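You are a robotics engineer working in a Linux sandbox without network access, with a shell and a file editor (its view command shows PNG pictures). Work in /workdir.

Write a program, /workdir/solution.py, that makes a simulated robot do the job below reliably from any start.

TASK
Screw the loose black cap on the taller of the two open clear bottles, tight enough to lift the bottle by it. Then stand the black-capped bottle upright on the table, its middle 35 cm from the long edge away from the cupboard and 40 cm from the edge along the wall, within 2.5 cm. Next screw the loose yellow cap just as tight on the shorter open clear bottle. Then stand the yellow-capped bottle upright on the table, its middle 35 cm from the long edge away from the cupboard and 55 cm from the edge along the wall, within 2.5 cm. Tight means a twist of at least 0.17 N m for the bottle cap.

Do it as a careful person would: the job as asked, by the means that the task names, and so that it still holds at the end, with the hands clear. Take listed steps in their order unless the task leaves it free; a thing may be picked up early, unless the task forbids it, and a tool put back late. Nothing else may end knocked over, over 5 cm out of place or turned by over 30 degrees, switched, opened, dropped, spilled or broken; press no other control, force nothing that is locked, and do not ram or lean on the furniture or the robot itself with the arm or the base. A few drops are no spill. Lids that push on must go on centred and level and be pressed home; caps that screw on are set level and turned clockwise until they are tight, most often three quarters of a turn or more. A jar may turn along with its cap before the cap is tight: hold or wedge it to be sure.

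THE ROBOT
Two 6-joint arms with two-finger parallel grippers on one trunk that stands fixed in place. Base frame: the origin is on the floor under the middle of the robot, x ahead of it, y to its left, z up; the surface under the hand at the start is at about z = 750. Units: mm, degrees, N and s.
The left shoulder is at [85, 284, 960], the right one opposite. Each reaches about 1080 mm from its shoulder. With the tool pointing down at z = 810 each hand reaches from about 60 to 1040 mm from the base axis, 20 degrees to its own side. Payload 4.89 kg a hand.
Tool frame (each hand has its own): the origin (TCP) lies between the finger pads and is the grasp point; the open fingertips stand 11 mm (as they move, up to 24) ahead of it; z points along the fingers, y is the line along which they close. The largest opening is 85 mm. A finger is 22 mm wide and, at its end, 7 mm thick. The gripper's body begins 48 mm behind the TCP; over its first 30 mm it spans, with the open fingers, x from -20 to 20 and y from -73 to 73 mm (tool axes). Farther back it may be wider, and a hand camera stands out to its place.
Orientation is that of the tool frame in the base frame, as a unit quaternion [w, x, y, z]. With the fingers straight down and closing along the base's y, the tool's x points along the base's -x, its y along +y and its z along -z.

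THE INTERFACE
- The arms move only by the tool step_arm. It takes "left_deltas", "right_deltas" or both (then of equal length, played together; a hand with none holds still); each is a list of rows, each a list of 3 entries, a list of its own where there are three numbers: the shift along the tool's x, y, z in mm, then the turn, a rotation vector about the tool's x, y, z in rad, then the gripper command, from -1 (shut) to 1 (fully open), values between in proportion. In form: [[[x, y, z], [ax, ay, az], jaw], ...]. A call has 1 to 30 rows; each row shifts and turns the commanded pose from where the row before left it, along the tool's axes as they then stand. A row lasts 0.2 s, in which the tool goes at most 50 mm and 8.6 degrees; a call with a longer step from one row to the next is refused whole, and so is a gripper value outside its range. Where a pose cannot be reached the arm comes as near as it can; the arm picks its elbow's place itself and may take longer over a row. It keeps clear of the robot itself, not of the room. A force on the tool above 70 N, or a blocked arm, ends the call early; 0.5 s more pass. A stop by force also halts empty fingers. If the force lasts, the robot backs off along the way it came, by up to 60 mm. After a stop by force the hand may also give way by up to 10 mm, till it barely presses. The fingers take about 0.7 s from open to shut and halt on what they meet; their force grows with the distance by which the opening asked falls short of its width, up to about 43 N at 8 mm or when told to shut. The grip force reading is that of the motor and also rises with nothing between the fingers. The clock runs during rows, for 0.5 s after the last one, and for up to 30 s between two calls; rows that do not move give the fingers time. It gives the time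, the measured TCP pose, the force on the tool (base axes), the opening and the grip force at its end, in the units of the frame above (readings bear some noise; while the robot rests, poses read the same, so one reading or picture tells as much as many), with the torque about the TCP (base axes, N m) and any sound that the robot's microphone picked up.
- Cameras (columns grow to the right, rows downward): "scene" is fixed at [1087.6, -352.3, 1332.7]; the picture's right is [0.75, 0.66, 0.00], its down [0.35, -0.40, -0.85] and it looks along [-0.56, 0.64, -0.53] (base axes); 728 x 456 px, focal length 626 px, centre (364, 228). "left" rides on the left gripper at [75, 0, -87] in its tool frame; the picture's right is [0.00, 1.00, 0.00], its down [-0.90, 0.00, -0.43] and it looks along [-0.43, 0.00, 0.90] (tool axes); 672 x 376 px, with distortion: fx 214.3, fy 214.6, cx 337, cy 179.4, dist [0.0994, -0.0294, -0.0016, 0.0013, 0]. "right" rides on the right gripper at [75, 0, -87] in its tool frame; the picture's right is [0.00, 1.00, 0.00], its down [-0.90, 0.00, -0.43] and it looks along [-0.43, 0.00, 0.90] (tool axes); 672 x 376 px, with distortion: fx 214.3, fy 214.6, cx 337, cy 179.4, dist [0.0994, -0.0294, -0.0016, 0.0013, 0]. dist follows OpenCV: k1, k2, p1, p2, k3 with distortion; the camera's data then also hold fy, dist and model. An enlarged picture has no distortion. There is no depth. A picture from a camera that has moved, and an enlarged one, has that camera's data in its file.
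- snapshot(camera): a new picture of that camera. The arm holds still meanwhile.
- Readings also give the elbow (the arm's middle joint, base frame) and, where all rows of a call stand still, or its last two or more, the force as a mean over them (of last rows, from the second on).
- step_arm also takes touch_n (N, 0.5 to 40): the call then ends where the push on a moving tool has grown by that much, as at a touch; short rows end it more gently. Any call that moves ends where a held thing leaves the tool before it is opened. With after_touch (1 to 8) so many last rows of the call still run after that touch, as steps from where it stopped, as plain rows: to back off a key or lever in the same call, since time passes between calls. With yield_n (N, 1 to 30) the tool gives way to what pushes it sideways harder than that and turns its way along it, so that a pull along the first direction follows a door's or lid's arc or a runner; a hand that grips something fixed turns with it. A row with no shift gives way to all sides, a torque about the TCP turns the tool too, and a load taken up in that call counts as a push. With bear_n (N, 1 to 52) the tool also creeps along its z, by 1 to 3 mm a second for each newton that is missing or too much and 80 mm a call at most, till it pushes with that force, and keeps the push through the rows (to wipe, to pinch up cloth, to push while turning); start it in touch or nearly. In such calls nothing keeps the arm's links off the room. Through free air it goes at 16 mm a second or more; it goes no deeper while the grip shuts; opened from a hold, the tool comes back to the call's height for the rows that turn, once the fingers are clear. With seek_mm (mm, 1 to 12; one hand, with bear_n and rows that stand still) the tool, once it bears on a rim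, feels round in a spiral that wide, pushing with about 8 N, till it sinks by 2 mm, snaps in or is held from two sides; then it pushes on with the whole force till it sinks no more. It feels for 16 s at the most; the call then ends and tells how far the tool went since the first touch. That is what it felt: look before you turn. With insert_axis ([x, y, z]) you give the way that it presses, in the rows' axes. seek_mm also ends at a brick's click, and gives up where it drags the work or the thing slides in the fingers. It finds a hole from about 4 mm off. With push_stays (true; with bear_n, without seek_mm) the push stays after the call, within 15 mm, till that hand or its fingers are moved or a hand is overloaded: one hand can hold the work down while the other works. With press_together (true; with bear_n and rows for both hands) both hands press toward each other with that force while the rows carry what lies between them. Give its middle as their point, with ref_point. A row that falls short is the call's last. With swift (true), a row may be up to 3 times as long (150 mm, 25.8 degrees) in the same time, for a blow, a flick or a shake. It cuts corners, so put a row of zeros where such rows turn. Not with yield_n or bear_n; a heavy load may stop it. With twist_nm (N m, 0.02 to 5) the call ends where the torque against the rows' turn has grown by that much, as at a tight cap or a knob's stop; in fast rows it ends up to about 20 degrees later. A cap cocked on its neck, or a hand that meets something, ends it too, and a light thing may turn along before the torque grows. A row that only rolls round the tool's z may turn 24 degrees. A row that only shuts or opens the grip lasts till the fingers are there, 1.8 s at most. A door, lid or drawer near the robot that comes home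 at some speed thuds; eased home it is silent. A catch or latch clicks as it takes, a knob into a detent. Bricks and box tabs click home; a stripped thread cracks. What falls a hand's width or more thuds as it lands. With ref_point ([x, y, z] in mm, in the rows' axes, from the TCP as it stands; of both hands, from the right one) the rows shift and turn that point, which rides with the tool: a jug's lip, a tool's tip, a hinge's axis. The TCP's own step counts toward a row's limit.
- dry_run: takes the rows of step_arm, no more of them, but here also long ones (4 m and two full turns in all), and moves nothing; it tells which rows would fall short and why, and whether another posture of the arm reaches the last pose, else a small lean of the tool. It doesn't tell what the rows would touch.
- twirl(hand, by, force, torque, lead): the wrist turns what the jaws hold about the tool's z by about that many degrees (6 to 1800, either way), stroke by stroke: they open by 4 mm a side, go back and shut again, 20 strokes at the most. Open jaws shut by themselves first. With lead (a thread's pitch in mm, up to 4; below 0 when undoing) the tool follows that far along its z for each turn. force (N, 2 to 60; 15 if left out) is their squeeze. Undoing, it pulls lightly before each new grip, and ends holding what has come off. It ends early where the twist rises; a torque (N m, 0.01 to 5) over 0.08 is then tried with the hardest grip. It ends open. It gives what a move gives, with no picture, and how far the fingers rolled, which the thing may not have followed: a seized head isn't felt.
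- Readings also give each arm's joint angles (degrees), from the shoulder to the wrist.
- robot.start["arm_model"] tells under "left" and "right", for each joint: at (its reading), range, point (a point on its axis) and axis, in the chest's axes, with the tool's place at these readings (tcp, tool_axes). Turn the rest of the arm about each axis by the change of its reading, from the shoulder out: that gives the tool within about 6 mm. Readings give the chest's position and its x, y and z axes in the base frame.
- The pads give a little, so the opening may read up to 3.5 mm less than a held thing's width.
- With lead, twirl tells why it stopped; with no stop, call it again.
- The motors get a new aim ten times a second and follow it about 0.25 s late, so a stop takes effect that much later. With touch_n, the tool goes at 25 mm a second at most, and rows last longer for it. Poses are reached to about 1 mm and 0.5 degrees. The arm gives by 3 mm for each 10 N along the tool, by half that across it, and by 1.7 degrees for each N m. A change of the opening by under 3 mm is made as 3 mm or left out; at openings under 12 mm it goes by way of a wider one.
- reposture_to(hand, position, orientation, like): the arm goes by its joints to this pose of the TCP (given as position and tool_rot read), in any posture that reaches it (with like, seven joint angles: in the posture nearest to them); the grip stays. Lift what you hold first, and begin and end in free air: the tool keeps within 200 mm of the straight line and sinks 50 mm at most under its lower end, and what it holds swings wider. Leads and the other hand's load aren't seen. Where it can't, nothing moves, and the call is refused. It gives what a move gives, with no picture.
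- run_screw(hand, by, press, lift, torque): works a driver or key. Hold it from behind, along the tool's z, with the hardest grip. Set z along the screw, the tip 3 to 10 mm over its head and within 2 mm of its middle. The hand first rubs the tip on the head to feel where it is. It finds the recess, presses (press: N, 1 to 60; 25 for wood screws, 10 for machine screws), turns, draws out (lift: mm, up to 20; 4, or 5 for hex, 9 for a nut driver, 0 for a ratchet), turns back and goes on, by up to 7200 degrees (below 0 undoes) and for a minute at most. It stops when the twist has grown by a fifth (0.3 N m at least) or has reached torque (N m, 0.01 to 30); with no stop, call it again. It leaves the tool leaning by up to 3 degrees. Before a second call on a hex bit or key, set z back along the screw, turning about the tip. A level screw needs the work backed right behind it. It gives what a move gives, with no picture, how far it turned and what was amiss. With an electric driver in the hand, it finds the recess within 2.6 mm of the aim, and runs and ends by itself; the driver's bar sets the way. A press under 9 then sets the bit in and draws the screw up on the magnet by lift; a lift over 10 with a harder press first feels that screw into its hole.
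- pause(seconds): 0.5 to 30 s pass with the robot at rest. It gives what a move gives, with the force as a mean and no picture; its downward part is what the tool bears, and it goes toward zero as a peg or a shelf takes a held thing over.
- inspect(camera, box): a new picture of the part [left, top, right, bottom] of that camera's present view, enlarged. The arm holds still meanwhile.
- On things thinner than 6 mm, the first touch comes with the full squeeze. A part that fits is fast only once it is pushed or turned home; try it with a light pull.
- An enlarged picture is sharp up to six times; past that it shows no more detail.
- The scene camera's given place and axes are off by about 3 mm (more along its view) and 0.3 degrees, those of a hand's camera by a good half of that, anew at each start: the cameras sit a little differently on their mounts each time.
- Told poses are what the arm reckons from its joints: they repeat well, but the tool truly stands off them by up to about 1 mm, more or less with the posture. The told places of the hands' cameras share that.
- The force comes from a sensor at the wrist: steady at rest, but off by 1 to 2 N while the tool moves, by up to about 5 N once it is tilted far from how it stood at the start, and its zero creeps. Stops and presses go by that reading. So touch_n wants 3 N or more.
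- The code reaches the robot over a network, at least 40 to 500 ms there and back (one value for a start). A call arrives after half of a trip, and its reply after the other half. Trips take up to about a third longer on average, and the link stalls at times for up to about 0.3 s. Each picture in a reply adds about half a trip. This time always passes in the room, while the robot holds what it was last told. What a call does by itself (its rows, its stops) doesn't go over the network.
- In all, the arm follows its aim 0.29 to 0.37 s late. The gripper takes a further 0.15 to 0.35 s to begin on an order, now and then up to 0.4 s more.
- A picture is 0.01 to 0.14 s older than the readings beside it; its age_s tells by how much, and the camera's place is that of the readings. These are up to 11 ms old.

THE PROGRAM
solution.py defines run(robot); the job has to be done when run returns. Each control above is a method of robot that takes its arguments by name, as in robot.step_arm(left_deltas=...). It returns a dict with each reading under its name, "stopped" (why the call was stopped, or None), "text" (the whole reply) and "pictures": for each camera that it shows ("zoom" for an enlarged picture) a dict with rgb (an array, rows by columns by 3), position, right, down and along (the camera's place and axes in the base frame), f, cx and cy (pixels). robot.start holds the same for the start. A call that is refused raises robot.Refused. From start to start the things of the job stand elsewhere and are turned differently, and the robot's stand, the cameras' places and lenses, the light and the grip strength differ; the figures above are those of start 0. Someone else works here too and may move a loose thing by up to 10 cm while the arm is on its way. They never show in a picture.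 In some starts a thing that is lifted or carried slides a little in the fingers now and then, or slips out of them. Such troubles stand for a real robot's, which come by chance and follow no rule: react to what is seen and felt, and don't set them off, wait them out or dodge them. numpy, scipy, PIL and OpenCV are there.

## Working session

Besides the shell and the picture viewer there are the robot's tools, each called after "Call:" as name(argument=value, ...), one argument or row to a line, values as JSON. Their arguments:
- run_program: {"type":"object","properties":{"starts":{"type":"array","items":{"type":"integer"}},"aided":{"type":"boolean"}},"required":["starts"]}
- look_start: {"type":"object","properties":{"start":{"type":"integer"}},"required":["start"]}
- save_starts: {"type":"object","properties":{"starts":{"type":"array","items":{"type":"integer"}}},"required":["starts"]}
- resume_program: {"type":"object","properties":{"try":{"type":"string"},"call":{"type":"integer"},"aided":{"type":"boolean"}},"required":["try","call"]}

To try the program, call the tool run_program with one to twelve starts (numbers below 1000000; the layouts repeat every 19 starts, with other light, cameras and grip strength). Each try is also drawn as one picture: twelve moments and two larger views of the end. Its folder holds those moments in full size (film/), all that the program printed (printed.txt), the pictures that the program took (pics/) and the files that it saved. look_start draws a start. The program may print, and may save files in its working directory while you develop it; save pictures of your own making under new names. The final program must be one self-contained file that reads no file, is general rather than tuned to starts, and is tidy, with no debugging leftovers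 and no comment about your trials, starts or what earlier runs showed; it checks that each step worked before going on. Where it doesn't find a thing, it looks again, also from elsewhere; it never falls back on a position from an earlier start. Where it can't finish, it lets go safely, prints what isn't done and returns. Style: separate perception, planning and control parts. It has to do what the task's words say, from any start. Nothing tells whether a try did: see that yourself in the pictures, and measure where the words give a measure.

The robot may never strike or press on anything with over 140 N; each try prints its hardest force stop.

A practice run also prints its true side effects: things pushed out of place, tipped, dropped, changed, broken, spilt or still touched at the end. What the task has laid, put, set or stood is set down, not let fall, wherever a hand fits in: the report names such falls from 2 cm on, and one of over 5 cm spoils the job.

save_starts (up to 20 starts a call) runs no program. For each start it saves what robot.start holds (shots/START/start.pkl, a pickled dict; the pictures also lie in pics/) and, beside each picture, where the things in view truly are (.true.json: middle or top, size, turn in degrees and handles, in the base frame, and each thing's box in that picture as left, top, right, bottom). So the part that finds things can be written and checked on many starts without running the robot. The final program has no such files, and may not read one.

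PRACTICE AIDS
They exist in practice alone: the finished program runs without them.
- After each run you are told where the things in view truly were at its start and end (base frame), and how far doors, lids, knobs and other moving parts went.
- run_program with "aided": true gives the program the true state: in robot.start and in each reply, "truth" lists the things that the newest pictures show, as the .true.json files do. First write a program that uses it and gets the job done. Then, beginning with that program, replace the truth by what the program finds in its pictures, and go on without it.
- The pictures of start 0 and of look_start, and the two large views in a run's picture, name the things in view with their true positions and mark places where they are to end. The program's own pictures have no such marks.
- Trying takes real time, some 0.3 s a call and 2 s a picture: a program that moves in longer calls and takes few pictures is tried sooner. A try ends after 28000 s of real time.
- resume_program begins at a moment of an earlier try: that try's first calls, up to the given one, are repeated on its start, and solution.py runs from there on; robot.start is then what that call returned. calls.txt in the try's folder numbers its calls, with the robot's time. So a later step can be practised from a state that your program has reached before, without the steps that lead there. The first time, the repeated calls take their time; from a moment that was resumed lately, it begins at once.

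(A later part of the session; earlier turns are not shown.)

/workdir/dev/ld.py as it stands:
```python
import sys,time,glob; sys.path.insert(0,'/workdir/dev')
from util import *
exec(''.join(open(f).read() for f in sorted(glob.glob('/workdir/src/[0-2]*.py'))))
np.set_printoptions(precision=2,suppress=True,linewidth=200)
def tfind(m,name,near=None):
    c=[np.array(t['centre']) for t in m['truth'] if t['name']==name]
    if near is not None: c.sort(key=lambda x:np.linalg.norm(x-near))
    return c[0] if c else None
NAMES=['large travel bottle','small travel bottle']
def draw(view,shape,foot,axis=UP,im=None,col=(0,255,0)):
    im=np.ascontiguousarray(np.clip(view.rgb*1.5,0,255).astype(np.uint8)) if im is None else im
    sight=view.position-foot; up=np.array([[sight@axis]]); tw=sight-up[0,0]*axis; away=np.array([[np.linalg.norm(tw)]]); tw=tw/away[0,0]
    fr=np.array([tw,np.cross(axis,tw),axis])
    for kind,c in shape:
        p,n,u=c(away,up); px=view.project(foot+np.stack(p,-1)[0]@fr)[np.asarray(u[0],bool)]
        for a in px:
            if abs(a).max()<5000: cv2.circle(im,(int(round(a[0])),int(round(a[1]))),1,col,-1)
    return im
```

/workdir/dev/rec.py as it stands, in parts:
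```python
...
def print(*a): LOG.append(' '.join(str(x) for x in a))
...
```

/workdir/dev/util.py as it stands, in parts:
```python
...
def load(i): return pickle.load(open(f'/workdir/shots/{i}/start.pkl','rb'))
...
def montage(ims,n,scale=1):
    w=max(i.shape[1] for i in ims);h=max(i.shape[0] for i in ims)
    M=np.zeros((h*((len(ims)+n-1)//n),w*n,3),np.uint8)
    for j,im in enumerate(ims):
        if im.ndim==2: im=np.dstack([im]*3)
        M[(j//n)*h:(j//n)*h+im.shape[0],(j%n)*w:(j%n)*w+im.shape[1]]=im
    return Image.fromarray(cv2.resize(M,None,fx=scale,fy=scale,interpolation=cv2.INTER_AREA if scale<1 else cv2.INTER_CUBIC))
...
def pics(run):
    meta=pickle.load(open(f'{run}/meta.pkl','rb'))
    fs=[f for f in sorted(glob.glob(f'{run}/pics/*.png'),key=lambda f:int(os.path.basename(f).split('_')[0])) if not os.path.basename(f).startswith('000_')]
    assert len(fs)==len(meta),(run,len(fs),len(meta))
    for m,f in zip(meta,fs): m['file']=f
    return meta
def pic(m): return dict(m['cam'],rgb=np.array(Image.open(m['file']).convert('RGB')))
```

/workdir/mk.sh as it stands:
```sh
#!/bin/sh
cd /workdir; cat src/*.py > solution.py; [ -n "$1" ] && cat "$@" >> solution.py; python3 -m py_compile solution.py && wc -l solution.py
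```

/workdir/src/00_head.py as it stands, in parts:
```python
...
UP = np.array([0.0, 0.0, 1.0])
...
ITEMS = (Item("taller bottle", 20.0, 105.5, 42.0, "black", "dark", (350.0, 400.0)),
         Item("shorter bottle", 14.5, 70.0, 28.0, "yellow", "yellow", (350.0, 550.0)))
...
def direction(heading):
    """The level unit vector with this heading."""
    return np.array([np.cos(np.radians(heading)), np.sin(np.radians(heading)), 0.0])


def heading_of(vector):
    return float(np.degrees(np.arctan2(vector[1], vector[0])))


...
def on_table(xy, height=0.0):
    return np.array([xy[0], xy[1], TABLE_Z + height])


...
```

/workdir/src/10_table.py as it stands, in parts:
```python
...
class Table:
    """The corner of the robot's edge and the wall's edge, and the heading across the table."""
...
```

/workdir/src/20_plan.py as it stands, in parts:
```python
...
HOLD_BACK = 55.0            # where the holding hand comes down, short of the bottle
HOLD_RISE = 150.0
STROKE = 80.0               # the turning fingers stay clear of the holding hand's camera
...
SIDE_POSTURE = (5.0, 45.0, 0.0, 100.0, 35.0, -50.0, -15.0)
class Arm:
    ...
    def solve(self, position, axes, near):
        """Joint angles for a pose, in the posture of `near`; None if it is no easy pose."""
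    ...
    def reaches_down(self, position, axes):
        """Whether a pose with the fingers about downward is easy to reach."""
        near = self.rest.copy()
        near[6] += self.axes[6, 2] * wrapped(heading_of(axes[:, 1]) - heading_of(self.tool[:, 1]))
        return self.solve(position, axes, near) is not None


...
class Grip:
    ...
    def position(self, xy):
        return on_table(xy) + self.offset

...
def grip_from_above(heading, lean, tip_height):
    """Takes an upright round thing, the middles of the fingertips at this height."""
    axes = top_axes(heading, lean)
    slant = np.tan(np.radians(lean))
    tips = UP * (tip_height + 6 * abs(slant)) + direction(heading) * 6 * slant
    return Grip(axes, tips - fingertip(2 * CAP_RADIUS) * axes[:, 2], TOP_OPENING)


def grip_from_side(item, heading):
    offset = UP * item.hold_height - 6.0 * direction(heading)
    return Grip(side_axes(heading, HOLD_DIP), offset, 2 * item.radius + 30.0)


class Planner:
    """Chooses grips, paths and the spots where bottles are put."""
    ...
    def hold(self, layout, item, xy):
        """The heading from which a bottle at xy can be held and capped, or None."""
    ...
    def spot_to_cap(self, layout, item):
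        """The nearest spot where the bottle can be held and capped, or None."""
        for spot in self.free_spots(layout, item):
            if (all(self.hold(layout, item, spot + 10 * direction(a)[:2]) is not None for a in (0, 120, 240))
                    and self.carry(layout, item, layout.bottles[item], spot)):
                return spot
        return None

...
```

```bash
cd /workdir && python3 - <<'EOF'
s=open('src/20_plan.py').read()
s=s.replace('''            if (all(self.hold(layout, item, spot + 10 * direction(a)[:2]) is not None for a in (0, 120, 240))
''','''            around = [spot] + [spot + 10 * direction(heading)[:2] for heading in (0, 120, 240)]
            if (all(self.hold(layout, item, xy) is not None for xy in around)
''')
open('src/20_plan.py','w').write(s)
EOF
cd dev && python3 t_plan.py; cat > t_holdmap.py <<'EOF'
from ld import *
s=load(0); P=Planner(s); table=Table(np.array([530.,600]),0.)
item=ITEMS[int(sys.argv[1])]
print('    ',' '.join('%3d'%y for y in range(340,-200,-20)))
for x in range(600,920,20):
    row=[]
    for y in range(340,-200,-20):
        xy=np.array([x,y],float); outward=heading_of(on_table(xy)-P.holder.base); n=0;why=''
        for heading in outward+np.array([10,0,20,-10,30,-20]):
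            grip=grip_from_side(item,heading); back=-HOLD_BACK*direction(heading)
            a=all(P.holder.solve(grip.position(xy)+sh,grip.axes,SIDE_POSTURE) is not None for sh in [back+HOLD_RISE*UP,back,0*UP])
            b=all(P.top.reaches_down(t.position(xy)+70*UP,t.axes) for t in [grip_from_above(heading+sd*STROKE/2,0,item.height-10) for sd in (-1,0,1)])
            n+=a and b; why=why or ('' if b else 'T')
        row.append('%2d%s'%(n,why or ' '))
    print(x,'',' '.join(row))
EOF
python3 t_holdmap.py 0
```

```text
[True, True, True, True, True, True] [-25.46  13.05   0.   112.61 -32.46 -34.83 -63.91]
0 [853. 219.]->[800. 240.] H 52 carry lean 0 head -15 n2 t0.3 | H 43 carry lean 0 head -15 n2 t0.1 |
1 H 51 carry lean 0 head -15 n2 t0.1 | H 37 carry lean 0 head -30 n2 t0.1 |
2 [694. 219.]->[710. 180.] H 73 carry lean 0 head -15 n2 t0.3 | H 41 carry lean 0 head -15 n2 t0.1 |
3 [701. 175.]->[740. 160.] H 30 carry lean 0 head -15 n2 t0.4 | [829. -73.]->[770. -80.] H 36 carry lean 10 head -30 n2 t0.5 |
4 [883. 234.]->[820. 180.] H 48 carry lean 10 head -15 n2 t0.6 | [877.  51.]->[850.  90.] H 43 carry lean 10 head -15 n2 t0.5 |
5 H 63 carry lean 0 head -15 n2 t0.1 | H 38 carry lean 0 head -30 n2 t0.1 |
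6 H 71 carry lean 0 head -15 n2 t0.1 | H 39 carry lean 10 head -30 n2 t0.1 |
7 H 59 carry lean 0 head -15 n2 t0.1 | H 39 carry lean 10 head -30 n2 t0.1 |
8 H 57 carry lean 10 head -15 n2 t0.1 | [789. -89.]->[760. -80.] H 36 carry lean 20 head -30 n2 t0.4 |
9 H 50 carry lean 0 head -15 n2 t0.1 | H 38 carry lean 0 head -15 n2 t0.1 |
10 [750. 165.]->[800. 160.] H 18 carry lean 0 head -15 n2 t0.3 | H 42 carry lean 10 head -30 n2 t0.1 |
11 H 51 carry lean 0 head -15 n2 t0.1 | H 43 carry lean 0 head -15 n2 t0.1 |
12 H 61 carry lean 0 head -15 n2 t0.1 | H 40 carry lean 0 head -15 n2 t0.1 |
13 H 35 carry lean 0 head -15 n2 t0.1 | H 37 carry lean 10 head -30 n2 t0.1 |
14 [781. 130.]->[800. 160.] H 18 carry lean 0 head -15 n2 t0.3 | H 54 carry lean 10 head -30 n2 t0.1 |
15 H 47 carry lean 10 head -15 n2 t0.1 | [840. -41.]->[820.   0.] H 39 carry lean 10 head -15 n2 t0.4 |
16 [718. 196.]->[770. 160.] H 19 carry lean 0 head -15 n2 t0.7 | H 37 carry lean 10 head -30 n2 t0.1 |
17 H 62 carry lean 0 head -15 n2 t0.1 | H 40 carry lean 10 head -30 n2 t0.1 |
18 [822. 240.]->[830. 210.] H 49 carry lean 0 head -15 n2 t0.2 | H 40 carry lean 0 head -15 n2 t0.1 |
     340 320 300 280 260 240 220 200 180 160 140 120 100  80  60  40  20   0 -20 -40 -60 -80 -100 -120 -140 -160 -180
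600   6   6   6   6   6   6   6   6   6   6   6   6   6   6   6   6   6   6   6   6   6   6   5   5   5   5   5 
620   6   6   6   6   6   6   6   6   6   6   6   6   6   6   6   6   6   6   6   6   6   6   6   6   5   5   5 
640   5   6   6   6   6   6   6   6   6   6   6   6   6   6   6   6   6   6   6   6   6   6   6   6   6   6   5 
660   5   6   6   6   6   6   6   6   6   6   6   6   6   6   6   6   6   6   6   6   6   6   6   6   6   6   6 
680   5   5   6   6   6   6   6   6   6   6   6   6   6   6   6   6   6   6   6   6   6   6   6   6   6   6   6 
700   3   5   5   6   6   6   6   6   6   6   6   6   6   6   6   6   6   6   6   6   6   6   6   6   6   6   0T
720   0   3   5   5   6   6   6   6   6   6   6   6   6   6   6   6   6   6   6   6   6   6   6   6   6   0T  0T
740   0   1   3   5   5   6   6   6   6   6   6   6   6   6   6   6   6   6   6   6   6   6   6   6   0T  0T  0T
760   0   0   1   3   5   5   6   6   6   6   6   6   6   6   6   6   6   6   6   6   6   6   6   0T  0T  0T  0T
780   0   0   0   1   3   5   5   6   6   6   6   6   6   6   6   6   6   6   6   6   6   0T  0T  0T  0T  0T  0T
800   0   0   0   0   1   3   5   5   6   6   6   6   6   6   6   6   6   6   6   6   0T  0T  0T  0T  0T  0T  0T
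820   0   0   0   0   0   1   3   5   5   5   6   6   6   6   6   6   6   6   0T  0T  0T  0T  0T  0T  0T  0T  0T
840   0   0   0   0   0   0   0   3   4   5   5   6   6   6   6   6   0T  0T  0T  0T  0T  0T  0T  0T  0T  0T  0T
860   0   0   0   0   0   0   0   0   3   3   5   5   5   6   0T  0T  0T  0T  0T  0T  0T  0T  0T  0T  0T  0T  0T
880   0   0   0   0   0   0   0   0   0   1   3   5   0T  0T  0T  0T  0T  0T  0T  0T  0T  0T  0T  0T  0T  0T  0T
900   0   0   0   0   0   0   0   0   0   0T  0T  0T  0T  0T  0T  0T  0T  0T  0T  0T  0T  0T  0T  0T  0T  0T  0T
```

```bash
cd /workdir && ./mk.sh dev/rec.py
```

```text
1251 solution.py
```

Call:
run_program(
  starts=[105,111,116,120],
  aided=true,
)

```text
start 105: the program ran to its end; ended at 623 s after 381 calls; force stops 0; side effects: none; picture: runs/008_start105/film.png
truly, at the start (base frame, mm): large travel bottle middle [750.0, 165.0, 803.0], turned 47.0 degrees; table top top [1000.0, -25.0, 750.0], turned 0.0 degrees; small travel bottle middle [788.0, 32.0, 785.0], turned 103.0 degrees; bottle cap middle [650.0, 230.0, 758.0], turned 0.0 degrees; bottle cap middle [650.0, 60.0, 758.0], turned 0.0 degrees; white spray button middle [999.0, 446.0, 859.0], slid to -0.0 (shut 0.0, open 5.0); spray hood middle [999.0, 446.0, 856.0], turned -25.0 degrees; spray top middle [999.0, 446.0, 803.0], turned -25.0 degrees; slim spray bottle middle [999.0, 446.0, 795.0], turned -25.0 degrees; jar lid middle [890.0, -200.0, 779.0], turned 0.0 degrees; blue spray button middle [1061.0, 436.0, 874.0], slid to -0.0 (shut 0.0, open 5.0)
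truly, at the end (base frame, mm): large travel bottle middle [883.0, 202.0, 803.0], turned 45.0 degrees; table top top [1000.0, -25.0, 750.0], turned 0.0 degrees; small travel bottle middle [882.0, 53.0, 785.0], turned 104.0 degrees; bottle cap middle [882.0, 53.0, 816.0], turned 126.0 degrees; bottle cap middle [900.0, -330.0, 831.0], turned -85.0 degrees; bottle cap middle [883.0, 202.0, 851.0], turned 144.0 degrees; jar lid middle [890.0, -200.0, 779.0], turned 0.0 degrees; medium travel bottle middle [900.0, -330.0, 793.0], turned -85.0 degrees; travel jar middle [890.0, -200.0, 766.0], turned 0.0 degrees
truly, parts that move: white spray button slides from 0 (shut) to 5 (open) mm: -0 at the start, -0 to -0 on the way, -0 at the end; blue spray button slides from 0 (shut) to 5 (open) mm: -0 at the start, -0 to -0 on the way, -0 at the end; pump swivel turns from 0 (shut) to 360 (open) degrees: 0 at the start, 0 to 0 on the way, 0 at the end; soap pump slides from 0 (shut) to 11 (open) mm: -0 at the start, -0 to -0 on the way, -0 at the end
['Looking again: the left hand did not get where it was sent.', 'Looking again: the left hand did not get where it was sent.', 'Looking again: the left hand did not get where it was sent.', 'The job is done.'] 622.6

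start 111: the program ran to its end; ended at 724 s after 483 calls; force stops 0; side effects: none; picture: runs/008_start111/film.png
truly, at the start (base frame, mm): large travel bottle middle [718.0, 196.0, 803.0], turned 37.0 degrees; table top top [1000.0, -25.0, 750.0], turned 0.0 degrees; small travel bottle middle [707.0, -89.0, 785.0], turned -22.0 degrees; bottle cap middle [650.0, 230.0, 758.0], turned 0.0 degrees; bottle cap middle [650.0, 60.0, 758.0], turned 0.0 degrees
truly, at the end (base frame, mm): large travel bottle middle [884.0, 200.0, 803.0], turned 35.0 degrees; table top top [1000.0, -25.0, 750.0], turned 0.0 degrees; small travel bottle middle [883.0, 50.0, 785.0], turned -24.0 degrees; bottle cap middle [883.0, 50.0, 816.0], turned 110.0 degrees; bottle cap middle [884.0, 200.0, 851.0], turned 116.0 degrees; jar lid middle [890.0, -200.0, 779.0], turned 0.0 degrees; bottle cap middle [900.0, -330.0, 831.0], turned -85.0 degrees; travel jar middle [890.0, -200.0, 766.0], turned 0.0 degrees; medium travel bottle middle [900.0, -330.0, 793.0], turned -85.0 degrees
truly, parts that move: white spray button slides from 0 (shut) to 5 (open) mm: -0 at the start, -0 to -0 on the way, -0 at the end; blue spray button slides from 0 (shut) to 5 (open) mm: -0 at the start, -0 to -0 on the way, -0 at the end; pump swivel turns from 0 (shut) to 360 (open) degrees: 0 at the start, 0 to 0 on the way, 0 at the end; soap pump slides from 0 (shut) to 11 (open) mm: -0 at the start, -0 to -0 on the way, -0 at the end
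['Looking again: the left hand did not get where it was sent.', 'Looking again: the left hand did not get where it was sent.', 'Looking again: the cap has slid in the fingers.', 'Looking again: the left hand was stopped: stopped in row 3 (left hand): the held thing left the tool; the comm', 'The job is done.'] 723.5

start 116: the program ran to its end; ended at 591 s after 375 calls; force stops 0; side effects: none; picture: runs/008_start116/film.png
truly, at the start (base frame, mm): large travel bottle middle [694.0, 219.0, 803.0], turned -116.0 degrees; table top top [1000.0, 25.0, 750.0], turned 0.0 degrees; small travel bottle middle [724.0, -21.0, 785.0], turned -159.0 degrees; bottle cap middle [650.0, 280.0, 758.0], turned 0.0 degrees; bottle cap middle [650.0, 110.0, 758.0], turned 0.0 degrees
truly, at the end (base frame, mm): large travel bottle middle [885.0, 251.0, 803.0], turned -121.0 degrees; table top top [1000.0, 25.0, 750.0], turned 0.0 degrees; small travel bottle middle [882.0, 100.0, 785.0], turned -157.0 degrees; bottle cap middle [882.0, 100.0, 816.0], turned 110.0 degrees; bottle cap middle [900.0, -280.0, 831.0], turned -85.0 degrees; bottle cap middle [885.0, 251.0, 851.0], turned 125.0 degrees; jar lid middle [890.0, -150.0, 779.0], turned 0.0 degrees; medium travel bottle middle [900.0, -280.0, 793.0], turned -85.0 degrees; travel jar middle [890.0, -150.0, 766.0], turned 0.0 degrees; kitchen scale tare button middle [854.0, -515.0, 769.0], slid to -0.0 (shut 0.0, open 2.0)
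truly, parts that move: kitchen scale tare button slides from 0 (shut) to 2 (open) mm: -0 at the start, -0 to -0 on the way, -0 at the end; white spray button slides from 0 (shut) to 5 (open) mm: -0 at the start, -0 to -0 on the way, -0 at the end; blue spray button slides from 0 (shut) to 5 (open) mm: -0 at the start, -0 to -0 on the way, -0 at the end; pump swivel turns from 0 (shut) to 360 (open) degrees: 0 at the start, 0 to 0 on the way, 0 at the end; soap pump slides from 0 (shut) to 11 (open) mm: -0 at the start, -0 to -0 on the way, -0 at the end
['Looking again: the cap has slid in the fingers.', 'Looking again: the left hand did not get where it was sent.', 'The job is done.'] 590.5

start 120: the program ran to its end; ended at 1147 s after 588 calls; force stops 0; side effects: none; picture: runs/008_start120/film.png
truly, at the start (base frame, mm): large travel bottle middle [754.0, 182.0, 803.0], turned 132.0 degrees; table top top [1000.0, -25.0, 750.0], turned 0.0 degrees; small travel bottle middle [810.0, 1.0, 785.0], turned 111.0 degrees; bottle cap middle [650.0, 230.0, 758.0], turned 0.0 degrees; bottle cap middle [650.0, 60.0, 758.0], turned 0.0 degrees; white spray button middle [999.0, 446.0, 859.0], slid to -0.0 (shut 0.0, open 5.0); spray hood middle [999.0, 446.0, 856.0], turned -25.0 degrees; spray top middle [999.0, 446.0, 803.0], turned -25.0 degrees; jar lid middle [890.0, -200.0, 779.0], turned 0.0 degrees; bottle cap middle [900.0, -330.0, 831.0], turned -85.0 degrees; slim spray bottle middle [999.0, 446.0, 795.0], turned -25.0 degrees
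truly, at the end (base frame, mm): large travel bottle middle [879.0, 204.0, 803.0], turned 130.0 degrees; table top top [1000.0, -25.0, 750.0], turned 0.0 degrees; small travel bottle middle [803.0, 9.0, 785.0], turned 116.0 degrees; bottle cap middle [900.0, -330.0, 831.0], turned -85.0 degrees; jar lid middle [890.0, -200.0, 779.0], turned 0.0 degrees; medium travel bottle middle [900.0, -330.0, 793.0], turned -85.0 degrees; bottle cap middle [879.0, 204.0, 851.0], turned 102.0 degrees; travel jar middle [890.0, -200.0, 766.0], turned 0.0 degrees; bottle cap middle [650.0, 60.0, 758.0], turned 0.0 degrees
truly, parts that move: white spray button slides from 0 (shut) to 5 (open) mm: -0 at the start, -0 to -0 on the way, -0 at the end; blue spray button slides from 0 (shut) to 5 (open) mm: -0 at the start, -0 to -0 on the way, -0 at the end; pump swivel turns from 0 (shut) to 360 (open) degrees: 0 at the start, 0 to 0 on the way, 0 at the end; soap pump slides from 0 (shut) to 11 (open) mm: -0 at the start, -0 to -0 on the way, -0 at the end
['Looking again: the left hand did not get where it was sent.', 'Looking again: the left hand did not get where it was sent.', 'Looking again: the left hand did not get where it was sent.', 'Looking again: the left hand did not get where it was sent.', 'Looking again: the left hand did not get where it was sent.', 'Not done: screwing the yellow cap on the shorter bottle; standing the shorter bottle at its place.'] 1146.7
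```

```bash
cd /workdir && cut -c1-210 runs/008_start111/log.txt; echo; grep -v "see_\|run_down" runs/008_start120/log.txt | cut -c1-260 | head -50
```

```text
   18 layout t 9.8 [532.8 599.3] 0.04 {'black': array([720.5, 189.5]), 'yellow': array([708.2, -93. ])} {'yellow': array([653.1,  54.4]), 'black': array([653. , 226.9])} 6416
   27 calibrate<survey 0.86 [648.  228.4] moved [-5.   1.5] err [-2.  -1.6] z 758.0 tilt 0
   27 calibrate<survey 0.88 [652.  228.2] moved [-1.   1.2] err [ 2.  -1.8] z 758.0 tilt 0
   27 calibrate<survey 0.87 [650.8 228.1] moved [-2.2  1.2] err [ 0.8 -1.9] z 758.0 tilt 0
   27 calibrate<survey 0.89 [652.3 231.3] moved [-0.7  4.3] err [2.3 1.3] z 758.0 tilt 0
  correction [ 2.1 -1.7  1.3]
   30 see_bottle<carry<screw_on 0.52 [717.  196.2] moved [-3.5  6.8] err [-1.   0.2] z 803.0 tilt 0
   32 see_bottle<carry<screw_on 0.50 [717.2 196.4] moved [0.1 0.2] err [-0.8  0.4] z 803.0 tilt 0
   41 see_bottle<carry<screw_on 0.53 [803.3 159. ] moved [ 0.2 -0.5] err [0.3 0. ] z 803.0 tilt 0
   45 see_bottle<take_hold<screw_on 0.53 [803.7 159.5] moved [0.5 0.4] err [0.7 0.5] z 803.0 tilt 0
   48 see_bottle<take_hold<screw_on 0.37 [804.8 159.6] moved [1.1 0.2] err [1.8 0.6] z 803.0 tilt 0
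   55 see_neck<screw_on 0.45 [803.1 159.9] moved [-1.8  0.3] err [0.1 0.9] z 803.0 tilt 0
   59 see_cap<put_cap_on<screw_on 0.86 [650.1 230.2] moved [-2.9  3.3] err [0.1 0.2] z 758.0 tilt 0
   61 see_cap<put_cap_on<screw_on 0.88 [649.8 230.5] moved [-0.3  0.3] err [-0.2  0.5] z 758.0 tilt 0
   64 see_held_cap<h<put_cap_on<screw_on 0.68 [650.4 230.8] moved [0.5 0.2] err [0.4 0.8] z 758.0 tilt 0
   64 see_held_cap [-0.1  0.5 -0. ]
   70 see_held_cap<h<seat_cap<h<put_cap_on<screw_on 0.63 [803.5 159. ] moved [0.3 0.1] err [-0.5 -0. ] z 870.0 tilt 0
   70 see_held_cap [-0.2 -0.2  0. ]
  ! 72 111.1 seat_cap<h<put_cap_on<screw_on step_arm ['the left tool went since the first touch: [-1.7, -0.3, -9.3]', 'stopped in row 3 (left hand): it sank and bears again, or is held from two sides; the comma
   72 seat_cap [-1.9 -1.  -9.4]
   77 run_down (False, np.float64(0.02), array([-0.8, -0.4,  2.3]))
   85 run_down (False, np.float64(0.02), array([-1.2, -0.7,  4.1]))
   93 run_down (False, np.float64(0.02), array([-0.6,  1.6,  2.4]))
   101 run_down (False, np.float64(0.03), array([-3.1,  2.8,  2.7]))
   107 run_down (True, np.float64(-0.16), array([-0.1,  0.8, -0.2]))
   142 press_home (True, np.float64(0.35), array([ 0.1, -0.2, -0.6]))
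   143 turn_tight 364
The black cap is tight.
   155 see_bottle<carry<stand 0.62 [803.2 159.3] moved [ 0.1 -0.6] err [0.2 0.3] z 803.0 tilt 0
   157 see_bottle<carry<stand 0.67 [802.9 159.3] moved [-0.3  0. ] err [-0.1  0.3] z 803.0 tilt 0
   166 see_bottle<carry<stand 0.68 [884.1 200.2] moved [1.1 0.6] err [0.1 0.2] z 803.0 tilt 0
The taller bottle stands at its place.
   170 see_bottle<take_hold<screw_on 0.49 [708.  -88.3] moved [-0.2  4.7] err [1.  0.7] z 785.0 tilt 0
   173 see_bottle<take_hold<screw_on 0.34 [707.6 -87. ] moved [-0.4  1.3] err [0.6 2. ] z 785.0 tilt 0
  ! 176 266.7 travel<see_neck<screw_on step_arm ['left hand out of reach, approached as far as the arm can: row 11 (row 11: joint 3 at its end (1 is at the shoulder); short by 4.0 mm and 0.0 degrees)'] [705.4, 
  ! 177 267.6 travel<see_neck<screw_on step_arm ['left hand out of reach, approached as far as the arm can: row 1 (row 1: joint 3 at its end (1 is at the shoulder); short by 4.0 mm and 0.0 degrees)'] [705.3, -8
Looking again: the left hand did not get where it was sent.
   198 layout t 284.8 [532.8 599.3] 0.04 {'black': array([885.5, 194.6]), 'yellow': array([708.2, -90.5])} {'yellow': array([653.1,  54.4])} 6631
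   201 see_bottle<take_hold<screw_on 0.49 [707.1 -87.5] moved [-1.1  3. ] err [1.1 0.5] z 785.0 tilt 0
   204 see_bottle<take_hold<screw_on 0.35 [707.3 -86. ] moved [0.2 1.6] err [1.3 2. ] z 785.0 tilt 0
  ! 208 317.0 travel<see_neck<screw_on step_arm ['left hand out of reach, approached as far as the arm can: row 1 (row 1: joint 3 at its end (1 is at the shoulder); short by 5.0 mm and 1.0 degrees)'] [704.8, -8
Looking again: the left hand did not get where it was sent.
   229 layout t 334.3 [532.8 599.3] 0.04 {'black': array([888. , 199.6]), 'yellow': array([708.2, -90.5])} {'yellow': array([653.1,  59.4])} 3223
   232 see_bottle<take_hold<screw_on 0.48 [706.8 -86. ] moved [-1.4  4.5] err [0.8 1. ] z 785.0 tilt 0
   235 see_bottle<take_hold<screw_on 0.35 [707.1 -84.6] moved [0.3 1.4] err [1.1 2.4] z 785.0 tilt 0
   244 see_neck<screw_on 0.35 [705.8 -86.2] moved [-1.2 -1.6] err [ 0.8 -0.2] z 786.0 tilt 0
   248 see_cap<put_cap_on<screw_on 0.94 [650.2  60.3] moved [-2.9  0.9] err [0.2 0.3] z 758.0 tilt 0
   250 see_cap<put_cap_on<screw_on 0.94 [650.1  60.4] moved [-0.2  0.1] err [0.1 0.4] z 758.0 tilt 0
   253 see_held_cap<h<put_cap_on<screw_on 0.67 [650.2  61. ] moved [0.3 0.5] err [0.2 1. ] z 758.0 tilt 0
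   253 see_held_cap [-0.   0.5  0. ]
   259 see_held_cap<h<seat_cap<h<put_cap_on<screw_on 0.58 [707.  -86.3] moved [ 0.8 -0.1] err [-0.  -0.3] z 833.0 tilt 0
   259 see_held_cap [-0.1 -0.7 -0. ]
Looking again: the cap has slid in the fingers.
   290 layout t 430.9 [532.8 599.3] 0.04 {'black': array([885.5, 194.6]), 'yellow': array([705.7, -90.5])} {'yellow': array([653.1,  54.4])} 6190
   293 see_bottle<take_hold<screw_on 0.49 [706. -86.] moved [0.3 4.6] err [1. 0.] z 785.0 tilt 0
   296 see_bottle<take_hold<screw_on 0.34 [706.1 -84.2] moved [0.1 1.7] err [1.1 1.8] z 785.0 tilt 0
   305 see_neck<screw_on 0.40 [705.3 -85.1] moved [-0.8 -0.8] err [0.3 0.9] z 785.0 tilt 0
   309 see_cap<put_cap_on<screw_on 0.93 [650.5  60. ] moved [-2.6  5.6] err [ 0.5 -0. ] z 758.0 tilt 0
   311 see_cap<put_cap_on<screw_on 0.94 [650.3  59.9] moved [-0.2 -0.1] err [ 0.3 -0.1] z 758.0 tilt 0
   314 see_held_cap<h<put_cap_on<screw_on 0.67 [650.3  59.9] moved [-0.1  0.4] err [-0.7 -0.1] z 758.0 tilt 0
   314 see_held_cap [-0.1  0.4  0. ]
  ! 316 484.8 travel<seat_cap<h<put_cap_on<screw_on step_arm ['stopped in row 3 (left hand): the held thing left the tool; the commanded pose is now the measured one'] [650.9, 60.8, 910.2] 0.0 27.9
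Looking again: the left hand was stopped: stopped in row 3 (left hand): the held thing left the tool; the commanded pose is now the measured one.
   340 layout t 505.4 [532.8 599.3] 0.04 {'black': array([888. , 202.1]), 'yellow': array([705.7, -90.5])} {'yellow': array([655.6,  59.4])} 6245
   343 see_bottle<take_hold<screw_on 0.50 [705.4 -85.3] moved [-0.3  5.3] err [ 0.4 -0.3] z 785.0 tilt 0
   346 see_bottle<take_hold<screw_on 0.35 [705.9 -83.3] moved [0.5 2. ] err [0.9 1.7] z 785.0 tilt 0
   355 see_neck<screw_on 0.41 [704.2 -84. ] moved [-1.7 -0.8] err [ 0.2 -0. ] z 785.0 tilt 0
   359 see_cap<put_cap_on<screw_on 0.94 [653.5  61.9] moved [-2.1  2.4] err [ 0.5 -0.1] z 758.0 tilt 0
   361 see_cap<put_cap_on<screw_on 0.94 [653.4  61.9] moved [-0.1  0.1] err [ 0.4 -0.1] z 758.0 tilt 0
   364 see_held_cap<h<put_cap_on<screw_on 0.72 [653.5  62.4] moved [ 0.1 -0.1] err [-0.5  0.4] z 758.0 tilt 0
   364 see_held_cap [-0.2  0.   0. ]
   370 see_held_cap<h<seat_cap<h<put_cap_on<screw_on 0.59 [704.1 -84.8] moved [ 0.4 -0.4] err [0.1 0.2] z 834.0 tilt 0
   370 see_held_cap [ 0.3 -0.5  0. ]
   371 seat_cap [-0.3  0.1 -9.3]
   376 run_down (False, np.float64(0.03), array([-0.2, -0.3,  2.8]))
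   384 run_down (False, np.float64(0.02), array([-0.5, -1. ,  2.2]))
   392 run_down (False, np.float64(0.02), array([ 0. , -0.2,  2.5]))
   400 run_down (False, np.float64(0.04), array([-0.4, -0.6,  2.1]))
   406 run_down (True, np.float64(-0.16), array([-0.4, -0.5, -0.3]))
   441 press_home (True, np.float64(0.34), array([-0.2, -0.8, -0.3]))
   442 turn_tight 367
The yellow cap is tight.
   454 see_bottle<carry<stand 0.60 [703.9 -84.2] moved [-0.2 -0.2] err [-0.1 -0.2] z 785.0 tilt 0
   456 see_bottle<carry<stand 0.60 [703.7 -84.3] moved [-0.2 -0.1] err [-0.3 -0.3] z 785.0 tilt 0
   465 see_bottle<carry<stand 0.65 [883.1  50.5] moved [0.  0.9] err [0.1 0.5] z 785.0 tilt 0
The shorter bottle stands at its place.
   483 layout t 723.5 [532.8 599.3] 0.04 {'black': array([888. , 199.6]), 'yellow': array([888.1,  49.6])} {} 3325
The job is done.

   18 layout t 15.2 [526.5 604.1] 0.22 {'black': array([753.1, 182.5]), 'yellow': array([811.4,   0.2])} {'yellow': array([651.1,  59.6]), 'black': array([650.5, 229.6])} 6939
   27 calibrate<survey 0.88 [649.7 231.1] moved [-0.8  1.5] err [-0.3  1.1] z 758.0 tilt 0
   27 calibrate<survey 0.87 [650.3 231.2] moved [-0.2  1.6] err [0.3 1.2] z 758.0 tilt 0
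   27 calibrate<survey 0.81 [648.4 231.2] moved [-2.1  1.6] err [-1.6  1.2] z 758.0 tilt 0
   27 calibrate<survey 0.88 [649.6 231.1] moved [-0.8  1.5] err [-0.4  1.1] z 758.0 tilt 0
  correction [-0.1 -0.4  3.1]
   71 seat_cap [ 0.5 -0.3 -9.4]
   141 press_home (True, np.float64(0.32), array([-0.6, -0.2,  0. ]))
   142 turn_tight 363
The black cap is tight.
The taller bottle stands at its place.
Looking again: the left hand did not get where it was sent.
   197 layout t 343.2 [526.5 604.1] 0.22 {'black': array([880.6, 205.5]), 'yellow': array([811.4,   0.2])} {'yellow': array([651.1,  59.6])} 7400
Looking again: the left hand did not get where it was sent.
   228 layout t 405.5 [526.5 604.1] 0.22 {'black': array([878.1, 205.4]), 'yellow': array([808.8,   2.7])} {'yellow': array([651.1,  59.6])} 5491
Looking again: the left hand did not get where it was sent.
   260 layout t 468.0 [526.5 604.1] 0.22 {'black': array([878.1, 202.9]), 'yellow': array([808.8,   2.7])} {'yellow': array([648.6,  62. ])} 6843
Looking again: the left hand did not get where it was sent.
   291 layout t 530.2 [526.5 604.1] 0.22 {'black': array([880.6, 205.5]), 'yellow': array([808.8,   2.7])} {'yellow': array([651.1,  59.6])} 7293
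Looking again: the left hand did not get where it was sent.
   322 layout t 592.5 [526.5 604.1] 0.22 {'black': array([878.1, 205.4]), 'yellow': array([808.8,   2.7])} {'yellow': array([651.1,  59.6])} 5270
Looking again: the left hand did not get where it was sent.
   354 layout t 655.0 [526.5 604.1] 0.22 {'black': array([878.1, 202.9]), 'yellow': array([808.8,   5.2])} {'yellow': array([648.6,  62. ])} 6779
Looking again: the left hand did not get where it was sent.
   385 layout t 717.1 [526.5 604.1] 0.22 {'black': array([880.6, 205.5]), 'yellow': array([808.8,   2.7])} {'yellow': array([651.1,  59.6])} 7273
Looking again: the left hand did not get where it was sent.
   416 layout t 779.2 [526.5 604.1] 0.22 {'black': array([880.6, 205.5]), 'yellow': array([806.3,   5.2])} {'yellow': array([651.1,  59.6])} 5435
Looking again: the left hand did not get where it was sent.
   447 layout t 841.3 [526.5 604.1] 0.22 {'black': array([878.1, 205.4]), 'yellow': array([806.3,   5.2])} {'yellow': array([648.6,  64.5])} 6827
Looking again: the left hand did not get where it was sent.
   478 layout t 903.6 [526.5 604.1] 0.22 {'black': array([880.6, 205.5]), 'yellow': array([806.3,   5.2])} {'yellow': array([651.1,  59.6])} 7289
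Looking again: the left hand did not get where it was sent.
   509 layout t 966.6 [526.5 604.1] 0.22 {'black': array([878.1, 202.9]), 'yellow': array([803.8,   7.7])} {'yellow': array([651.1,  59.6])} 5394
Looking again: the left hand did not get where it was sent.
   541 layout t 1030.5 [526.5 604.1] 0.22 {'black': array([878.1, 202.9]), 'yellow': array([803.8,   7.7])} {'yellow': array([648.6,  64.5])} 6683
Looking again: the left hand did not get where it was sent.
   572 layout t 1093.7 [526.5 604.1] 0.22 {'black': array([880.6, 205.5]), 'yellow': array([803.8,   7.7])} {'yellow': array([651.1,  59.6])} 7226
Looking again: the left hand did not get where it was sent.
Not done: screwing the yellow cap on the shorter bottle; standing the shorter bottle at its place.
```

```bash
cd /workdir/dev && cat > v_tag.py <<'EOF'
from ld import *
pat=sys.argv[1]; ims=[]
for run in sys.argv[3:]:
    for m in pics(run):
        if m['tag'].startswith(tuple(pat.split(','))):
            im=np.ascontiguousarray(np.clip(pic(m)['rgb']*1.4,0,255).astype(np.uint8)); cv2.putText(im,f"{run.split('_')[-1]} {m['n']} {m['tag'][:22]}",(4,16),0,.55,(0,255,0)); ims.append(im)
n=int(sys.argv[2]); montage(ims[:24],n,min(1,1900/(n*ims[0].shape[1]))).save('a.png'); print(len(ims))
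EOF
python3 v_tag.py see_held_cap,see_neck 4 ../runs/008_start111; grep -h "seat_cap \[\|see_held_cap \[\|see_neck" ../runs/008_*/log.txt | cut -c1-150; python3 - <<'EOF'
import pickle
for c in pickle.load(open('/workdir/runs/008_start111/calls.pkl','rb')):
    if 311<c[0]<319: print(c[0],c[1],c[4]['time_s'],c[4]['left_position'],c[4]['left_gripper_width'],c[4]['stopped'])
EOF
```

```text
15
   43 see_neck<screw_on 0.41 [749.6 165.5] moved [-0.2 -1.8] err [-0.4 -0.5] z 803.0 tilt 0
   52 see_held_cap [-0.   0.3  0. ]
   57 see_held_cap [ 0.  -0.3 -0. ]
   58 seat_cap [-0.5  0.2 -9.8]
  ! 162 267.0 travel<see_neck<screw_on step_arm ['left hand out of reach, approached as far as the arm can: row 9 (row 9: joint 3 at its end (1 is at 
  ! 163 268.1 travel<see_neck<screw_on step_arm ['left hand out of reach, approached as far as the arm can: row 1 (row 1: joint 3 at its end (1 is at 
  ! 194 322.7 travel<see_neck<screw_on step_arm ['left hand out of reach, approached as far as the arm can: row 9 (row 9: joint 3 at its end (1 is at 
  ! 195 323.7 travel<see_neck<screw_on step_arm ['left hand out of reach, approached as far as the arm can: row 1 (row 1: joint 3 at its end (1 is at 
  ! 226 378.5 travel<see_neck<screw_on step_arm ['left hand out of reach, approached as far as the arm can: row 1 (row 1: joint 3 at its end (1 is at 
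   262 see_neck<screw_on 0.39 [784.3  37.7] moved [-1.2 -0.9] err [ 0.3 -0.3] z 785.0 tilt 0
   271 see_held_cap [ 0.2 -0.5 -0. ]
   277 see_held_cap [ 0.8 -0.   0. ]
   278 seat_cap [ 0.2 -0.2 -9.3]
   55 see_neck<screw_on 0.45 [803.1 159.9] moved [-1.8  0.3] err [0.1 0.9] z 803.0 tilt 0
   64 see_held_cap [-0.1  0.5 -0. ]
   70 see_held_cap [-0.2 -0.2  0. ]
   72 seat_cap [-1.9 -1.  -9.4]
  ! 176 266.7 travel<see_neck<screw_on step_arm ['left hand out of reach, approached as far as the arm can: row 11 (row 11: joint 3 at its end (1 is a
  ! 177 267.6 travel<see_neck<screw_on step_arm ['left hand out of reach, approached as far as the arm can: row 1 (row 1: joint 3 at its end (1 is at 
  ! 208 317.0 travel<see_neck<screw_on step_arm ['left hand out of reach, approached as far as the arm can: row 1 (row 1: joint 3 at its end (1 is at 
   244 see_neck<screw_on 0.35 [705.8 -86.2] moved [-1.2 -1.6] err [ 0.8 -0.2] z 786.0 tilt 0
   253 see_held_cap [-0.   0.5  0. ]
   259 see_held_cap [-0.1 -0.7 -0. ]
   305 see_neck<screw_on 0.40 [705.3 -85.1] moved [-0.8 -0.8] err [0.3 0.9] z 785.0 tilt 0
   314 see_held_cap [-0.1  0.4  0. ]
   355 see_neck<screw_on 0.41 [704.2 -84. ] moved [-1.7 -0.8] err [ 0.2 -0. ] z 785.0 tilt 0
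   364 see_held_cap [-0.2  0.   0. ]
   370 see_held_cap [ 0.3 -0.5  0. ]
   371 seat_cap [-0.3  0.1 -9.3]
   56 see_neck<screw_on 0.48 [714.2 179.4] moved [-0.8 -1.5] err [-0.8 -0.6] z 803.0 tilt 0
   64 see_held_cap [-0.1 -0.4 -0. ]
   69 see_held_cap [ 0.6 -0.3  0. ]
   71 seat_cap [ 0.1 -0.1 -9.4]
   181 see_neck<screw_on 0.35 [724.3 -22.6] moved [-1.1 -2.9] err [-0.7 -0.6] z 785.0 tilt 0
   190 see_held_cap [ 0. -1.  0.]
   196 see_held_cap [ 0.5 -0.1 -0. ]
   242 see_neck<screw_on 0.36 [723.6 -21.7] moved [-2.4 -1.8] err [-0.4 -0.7] z 785.0 tilt 0
   251 see_held_cap [-0.  -0.9 -0. ]
   257 see_held_cap [ 0.7 -0.3  0. ]
   259 seat_cap [ 2.1  0.7 -8.8]
   55 see_neck<screw_on 0.40 [797.2 164.5] moved [0.  1.9] err [0.2 1.5] z 803.0 tilt 0
   64 see_held_cap [-0.1  0.2 -0. ]
   70 see_held_cap [-0.8  0.3  0. ]
   71 seat_cap [ 0.5 -0.3 -9.4]
  ! 175 317.9 travel<see_neck<screw_on step_arm ['left hand out of reach, approached as far as the arm can: row 10 (row 10: joint 3 at its end (1 is a
  ! 176 319.1 travel<see_neck<screw_on step_arm ['left hand out of reach, approached as far as the arm can: row 1 (row 1: joint 3 at its end (1 is at 
  ! 206 379.8 travel<see_neck<screw_on step_arm ['left hand out of reach, approached as far as the arm can: row 10 (row 10: joint 3 at its end (1 is a
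  ! 207 381.0 travel<see_neck<screw_on step_arm ['left hand out of reach, approached as far as the arm can: row 1 (row 1: joint 3 at its end (1 is at 
  ! 237 441.6 travel<see_neck<screw_on step_arm ['left hand out of reach, approached as far as the arm can: row 10 (row 10: joint 3 at its end (1 is a
  ! 238 442.9 travel<see_neck<screw_on step_arm ['left hand out of reach, approached as far as the arm can: row 1 (row 1: joint 3 at its end (1 is at 
  ! 269 504.6 travel<see_neck<screw_on step_arm ['left hand out of reach, approached as far as the arm can: row 10 (row 10: joint 3 at its end (1 is a
  ! 270 505.8 travel<see_neck<screw_on step_arm ['left hand out of reach, approached as far as the arm can: row 1 (row 1: joint 3 at its end (1 is at 
  ! 300 567.2 travel<see_neck<screw_on step_arm ['left hand out of reach, approached as far as the arm can: row 10 (row 10: joint 3 at its end (1 is a
  ! 301 568.5 travel<see_neck<screw_on step_arm ['left hand out of reach, approached as far as the arm can: row 1 (row 1: joint 3 at its end (1 is at 
  ! 332 630.1 travel<see_neck<screw_on step_arm ['left hand out of reach, approached as far as the arm can: row 10 (row 10: joint 3 at its end (1 is a
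  ! 333 631.4 travel<see_neck<screw_on step_arm ['left hand out of reach, approached as far as the arm can: row 1 (row 1: joint 3 at its end (1 is at 
  ! 363 691.8 travel<see_neck<screw_on step_arm ['left hand out of reach, approached as far as the arm can: row 10 (row 10: joint 3 at its end (1 is a
  ! 364 693.0 travel<see_neck<screw_on step_arm ['left hand out of reach, approached as far as the arm can: row 1 (row 1: joint 3 at its end (1 is at 
  ! 394 753.7 travel<see_neck<screw_on step_arm ['left hand out of reach, approached as far as the arm can: row 10 (row 10: joint 3 at its end (1 is a
  ! 395 755.0 travel<see_neck<screw_on step_arm ['left hand out of reach, approached as far as the arm can: row 1 (row 1: joint 3 at its end (1 is at 
  ! 425 816.5 travel<see_neck<screw_on step_arm ['left hand out of reach, approached as far as the arm can: row 10 (row 10: joint 3 at its end (1 is a
  ! 426 817.7 travel<see_neck<screw_on step_arm ['left hand out of reach, approached as far as the arm can: row 1 (row 1: joint 3 at its end (1 is at 
  ! 456 878.2 travel<see_neck<screw_on step_arm ['left hand out of reach, approached as far as the arm can: row 10 (row 10: joint 3 at its end (1 is a
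  ! 457 879.4 travel<see_neck<screw_on step_arm ['left hand out of reach, approached as far as the arm can: row 1 (row 1: joint 3 at its end (1 is at 
  ! 487 941.0 travel<see_neck<screw_on step_arm ['left hand out of reach, approached as far as the arm can: row 10 (row 10: joint 3 at its end (1 is a
  ! 488 942.3 travel<see_neck<screw_on step_arm ['left hand out of reach, approached as far as the arm can: row 1 (row 1: joint 3 at its end (1 is at 
  ! 519 1005.2 travel<see_neck<screw_on step_arm ['left hand out of reach, approached as far as the arm can: row 10 (row 10: joint 3 at its end (1 is 
  ! 520 1006.5 travel<see_neck<screw_on step_arm ['left hand out of reach, approached as far as the arm can: row 1 (row 1: joint 3 at its end (1 is at
  ! 550 1068.5 travel<see_neck<screw_on step_arm ['left hand out of reach, approached as far as the arm can: row 10 (row 10: joint 3 at its end (1 is 
  ! 551 1069.8 travel<see_neck<screw_on step_arm ['left hand out of reach, approached as far as the arm can: row 1 (row 1: joint 3 at its end (1 is at
  ! 581 1131.9 travel<see_neck<screw_on step_arm ['left hand out of reach, approached as far as the arm can: row 10 (row 10: joint 3 at its end (1 is 
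  ! 582 1133.2 travel<see_neck<screw_on step_arm ['left hand out of reach, approached as far as the arm can: row 1 (row 1: joint 3 at its end (1 is at
312 put_cap_on<screw_on 479.8 [650.4, 59.5, 776.2] 45.9 None
313 put_cap_on<screw_on 481.9 [650.4, 59.5, 776.2] 24.0 None
315 put_cap_on<screw_on 483.6 [650.5, 59.6, 791.6] 24.0 None
316 travel<seat_cap<h<put_cap_on<screw_on 484.8 [650.9, 60.8, 910.2] 0.0 stopped in row 3 (left hand): the held thing left the tool; the commanded pose is now the measured one
317 clear_hands 486.3 [650.9, 60.7, 910.4] 45.6 None
318 clear_hands 488.0 [650.5, 60.5, 960.5] 45.6 None
```

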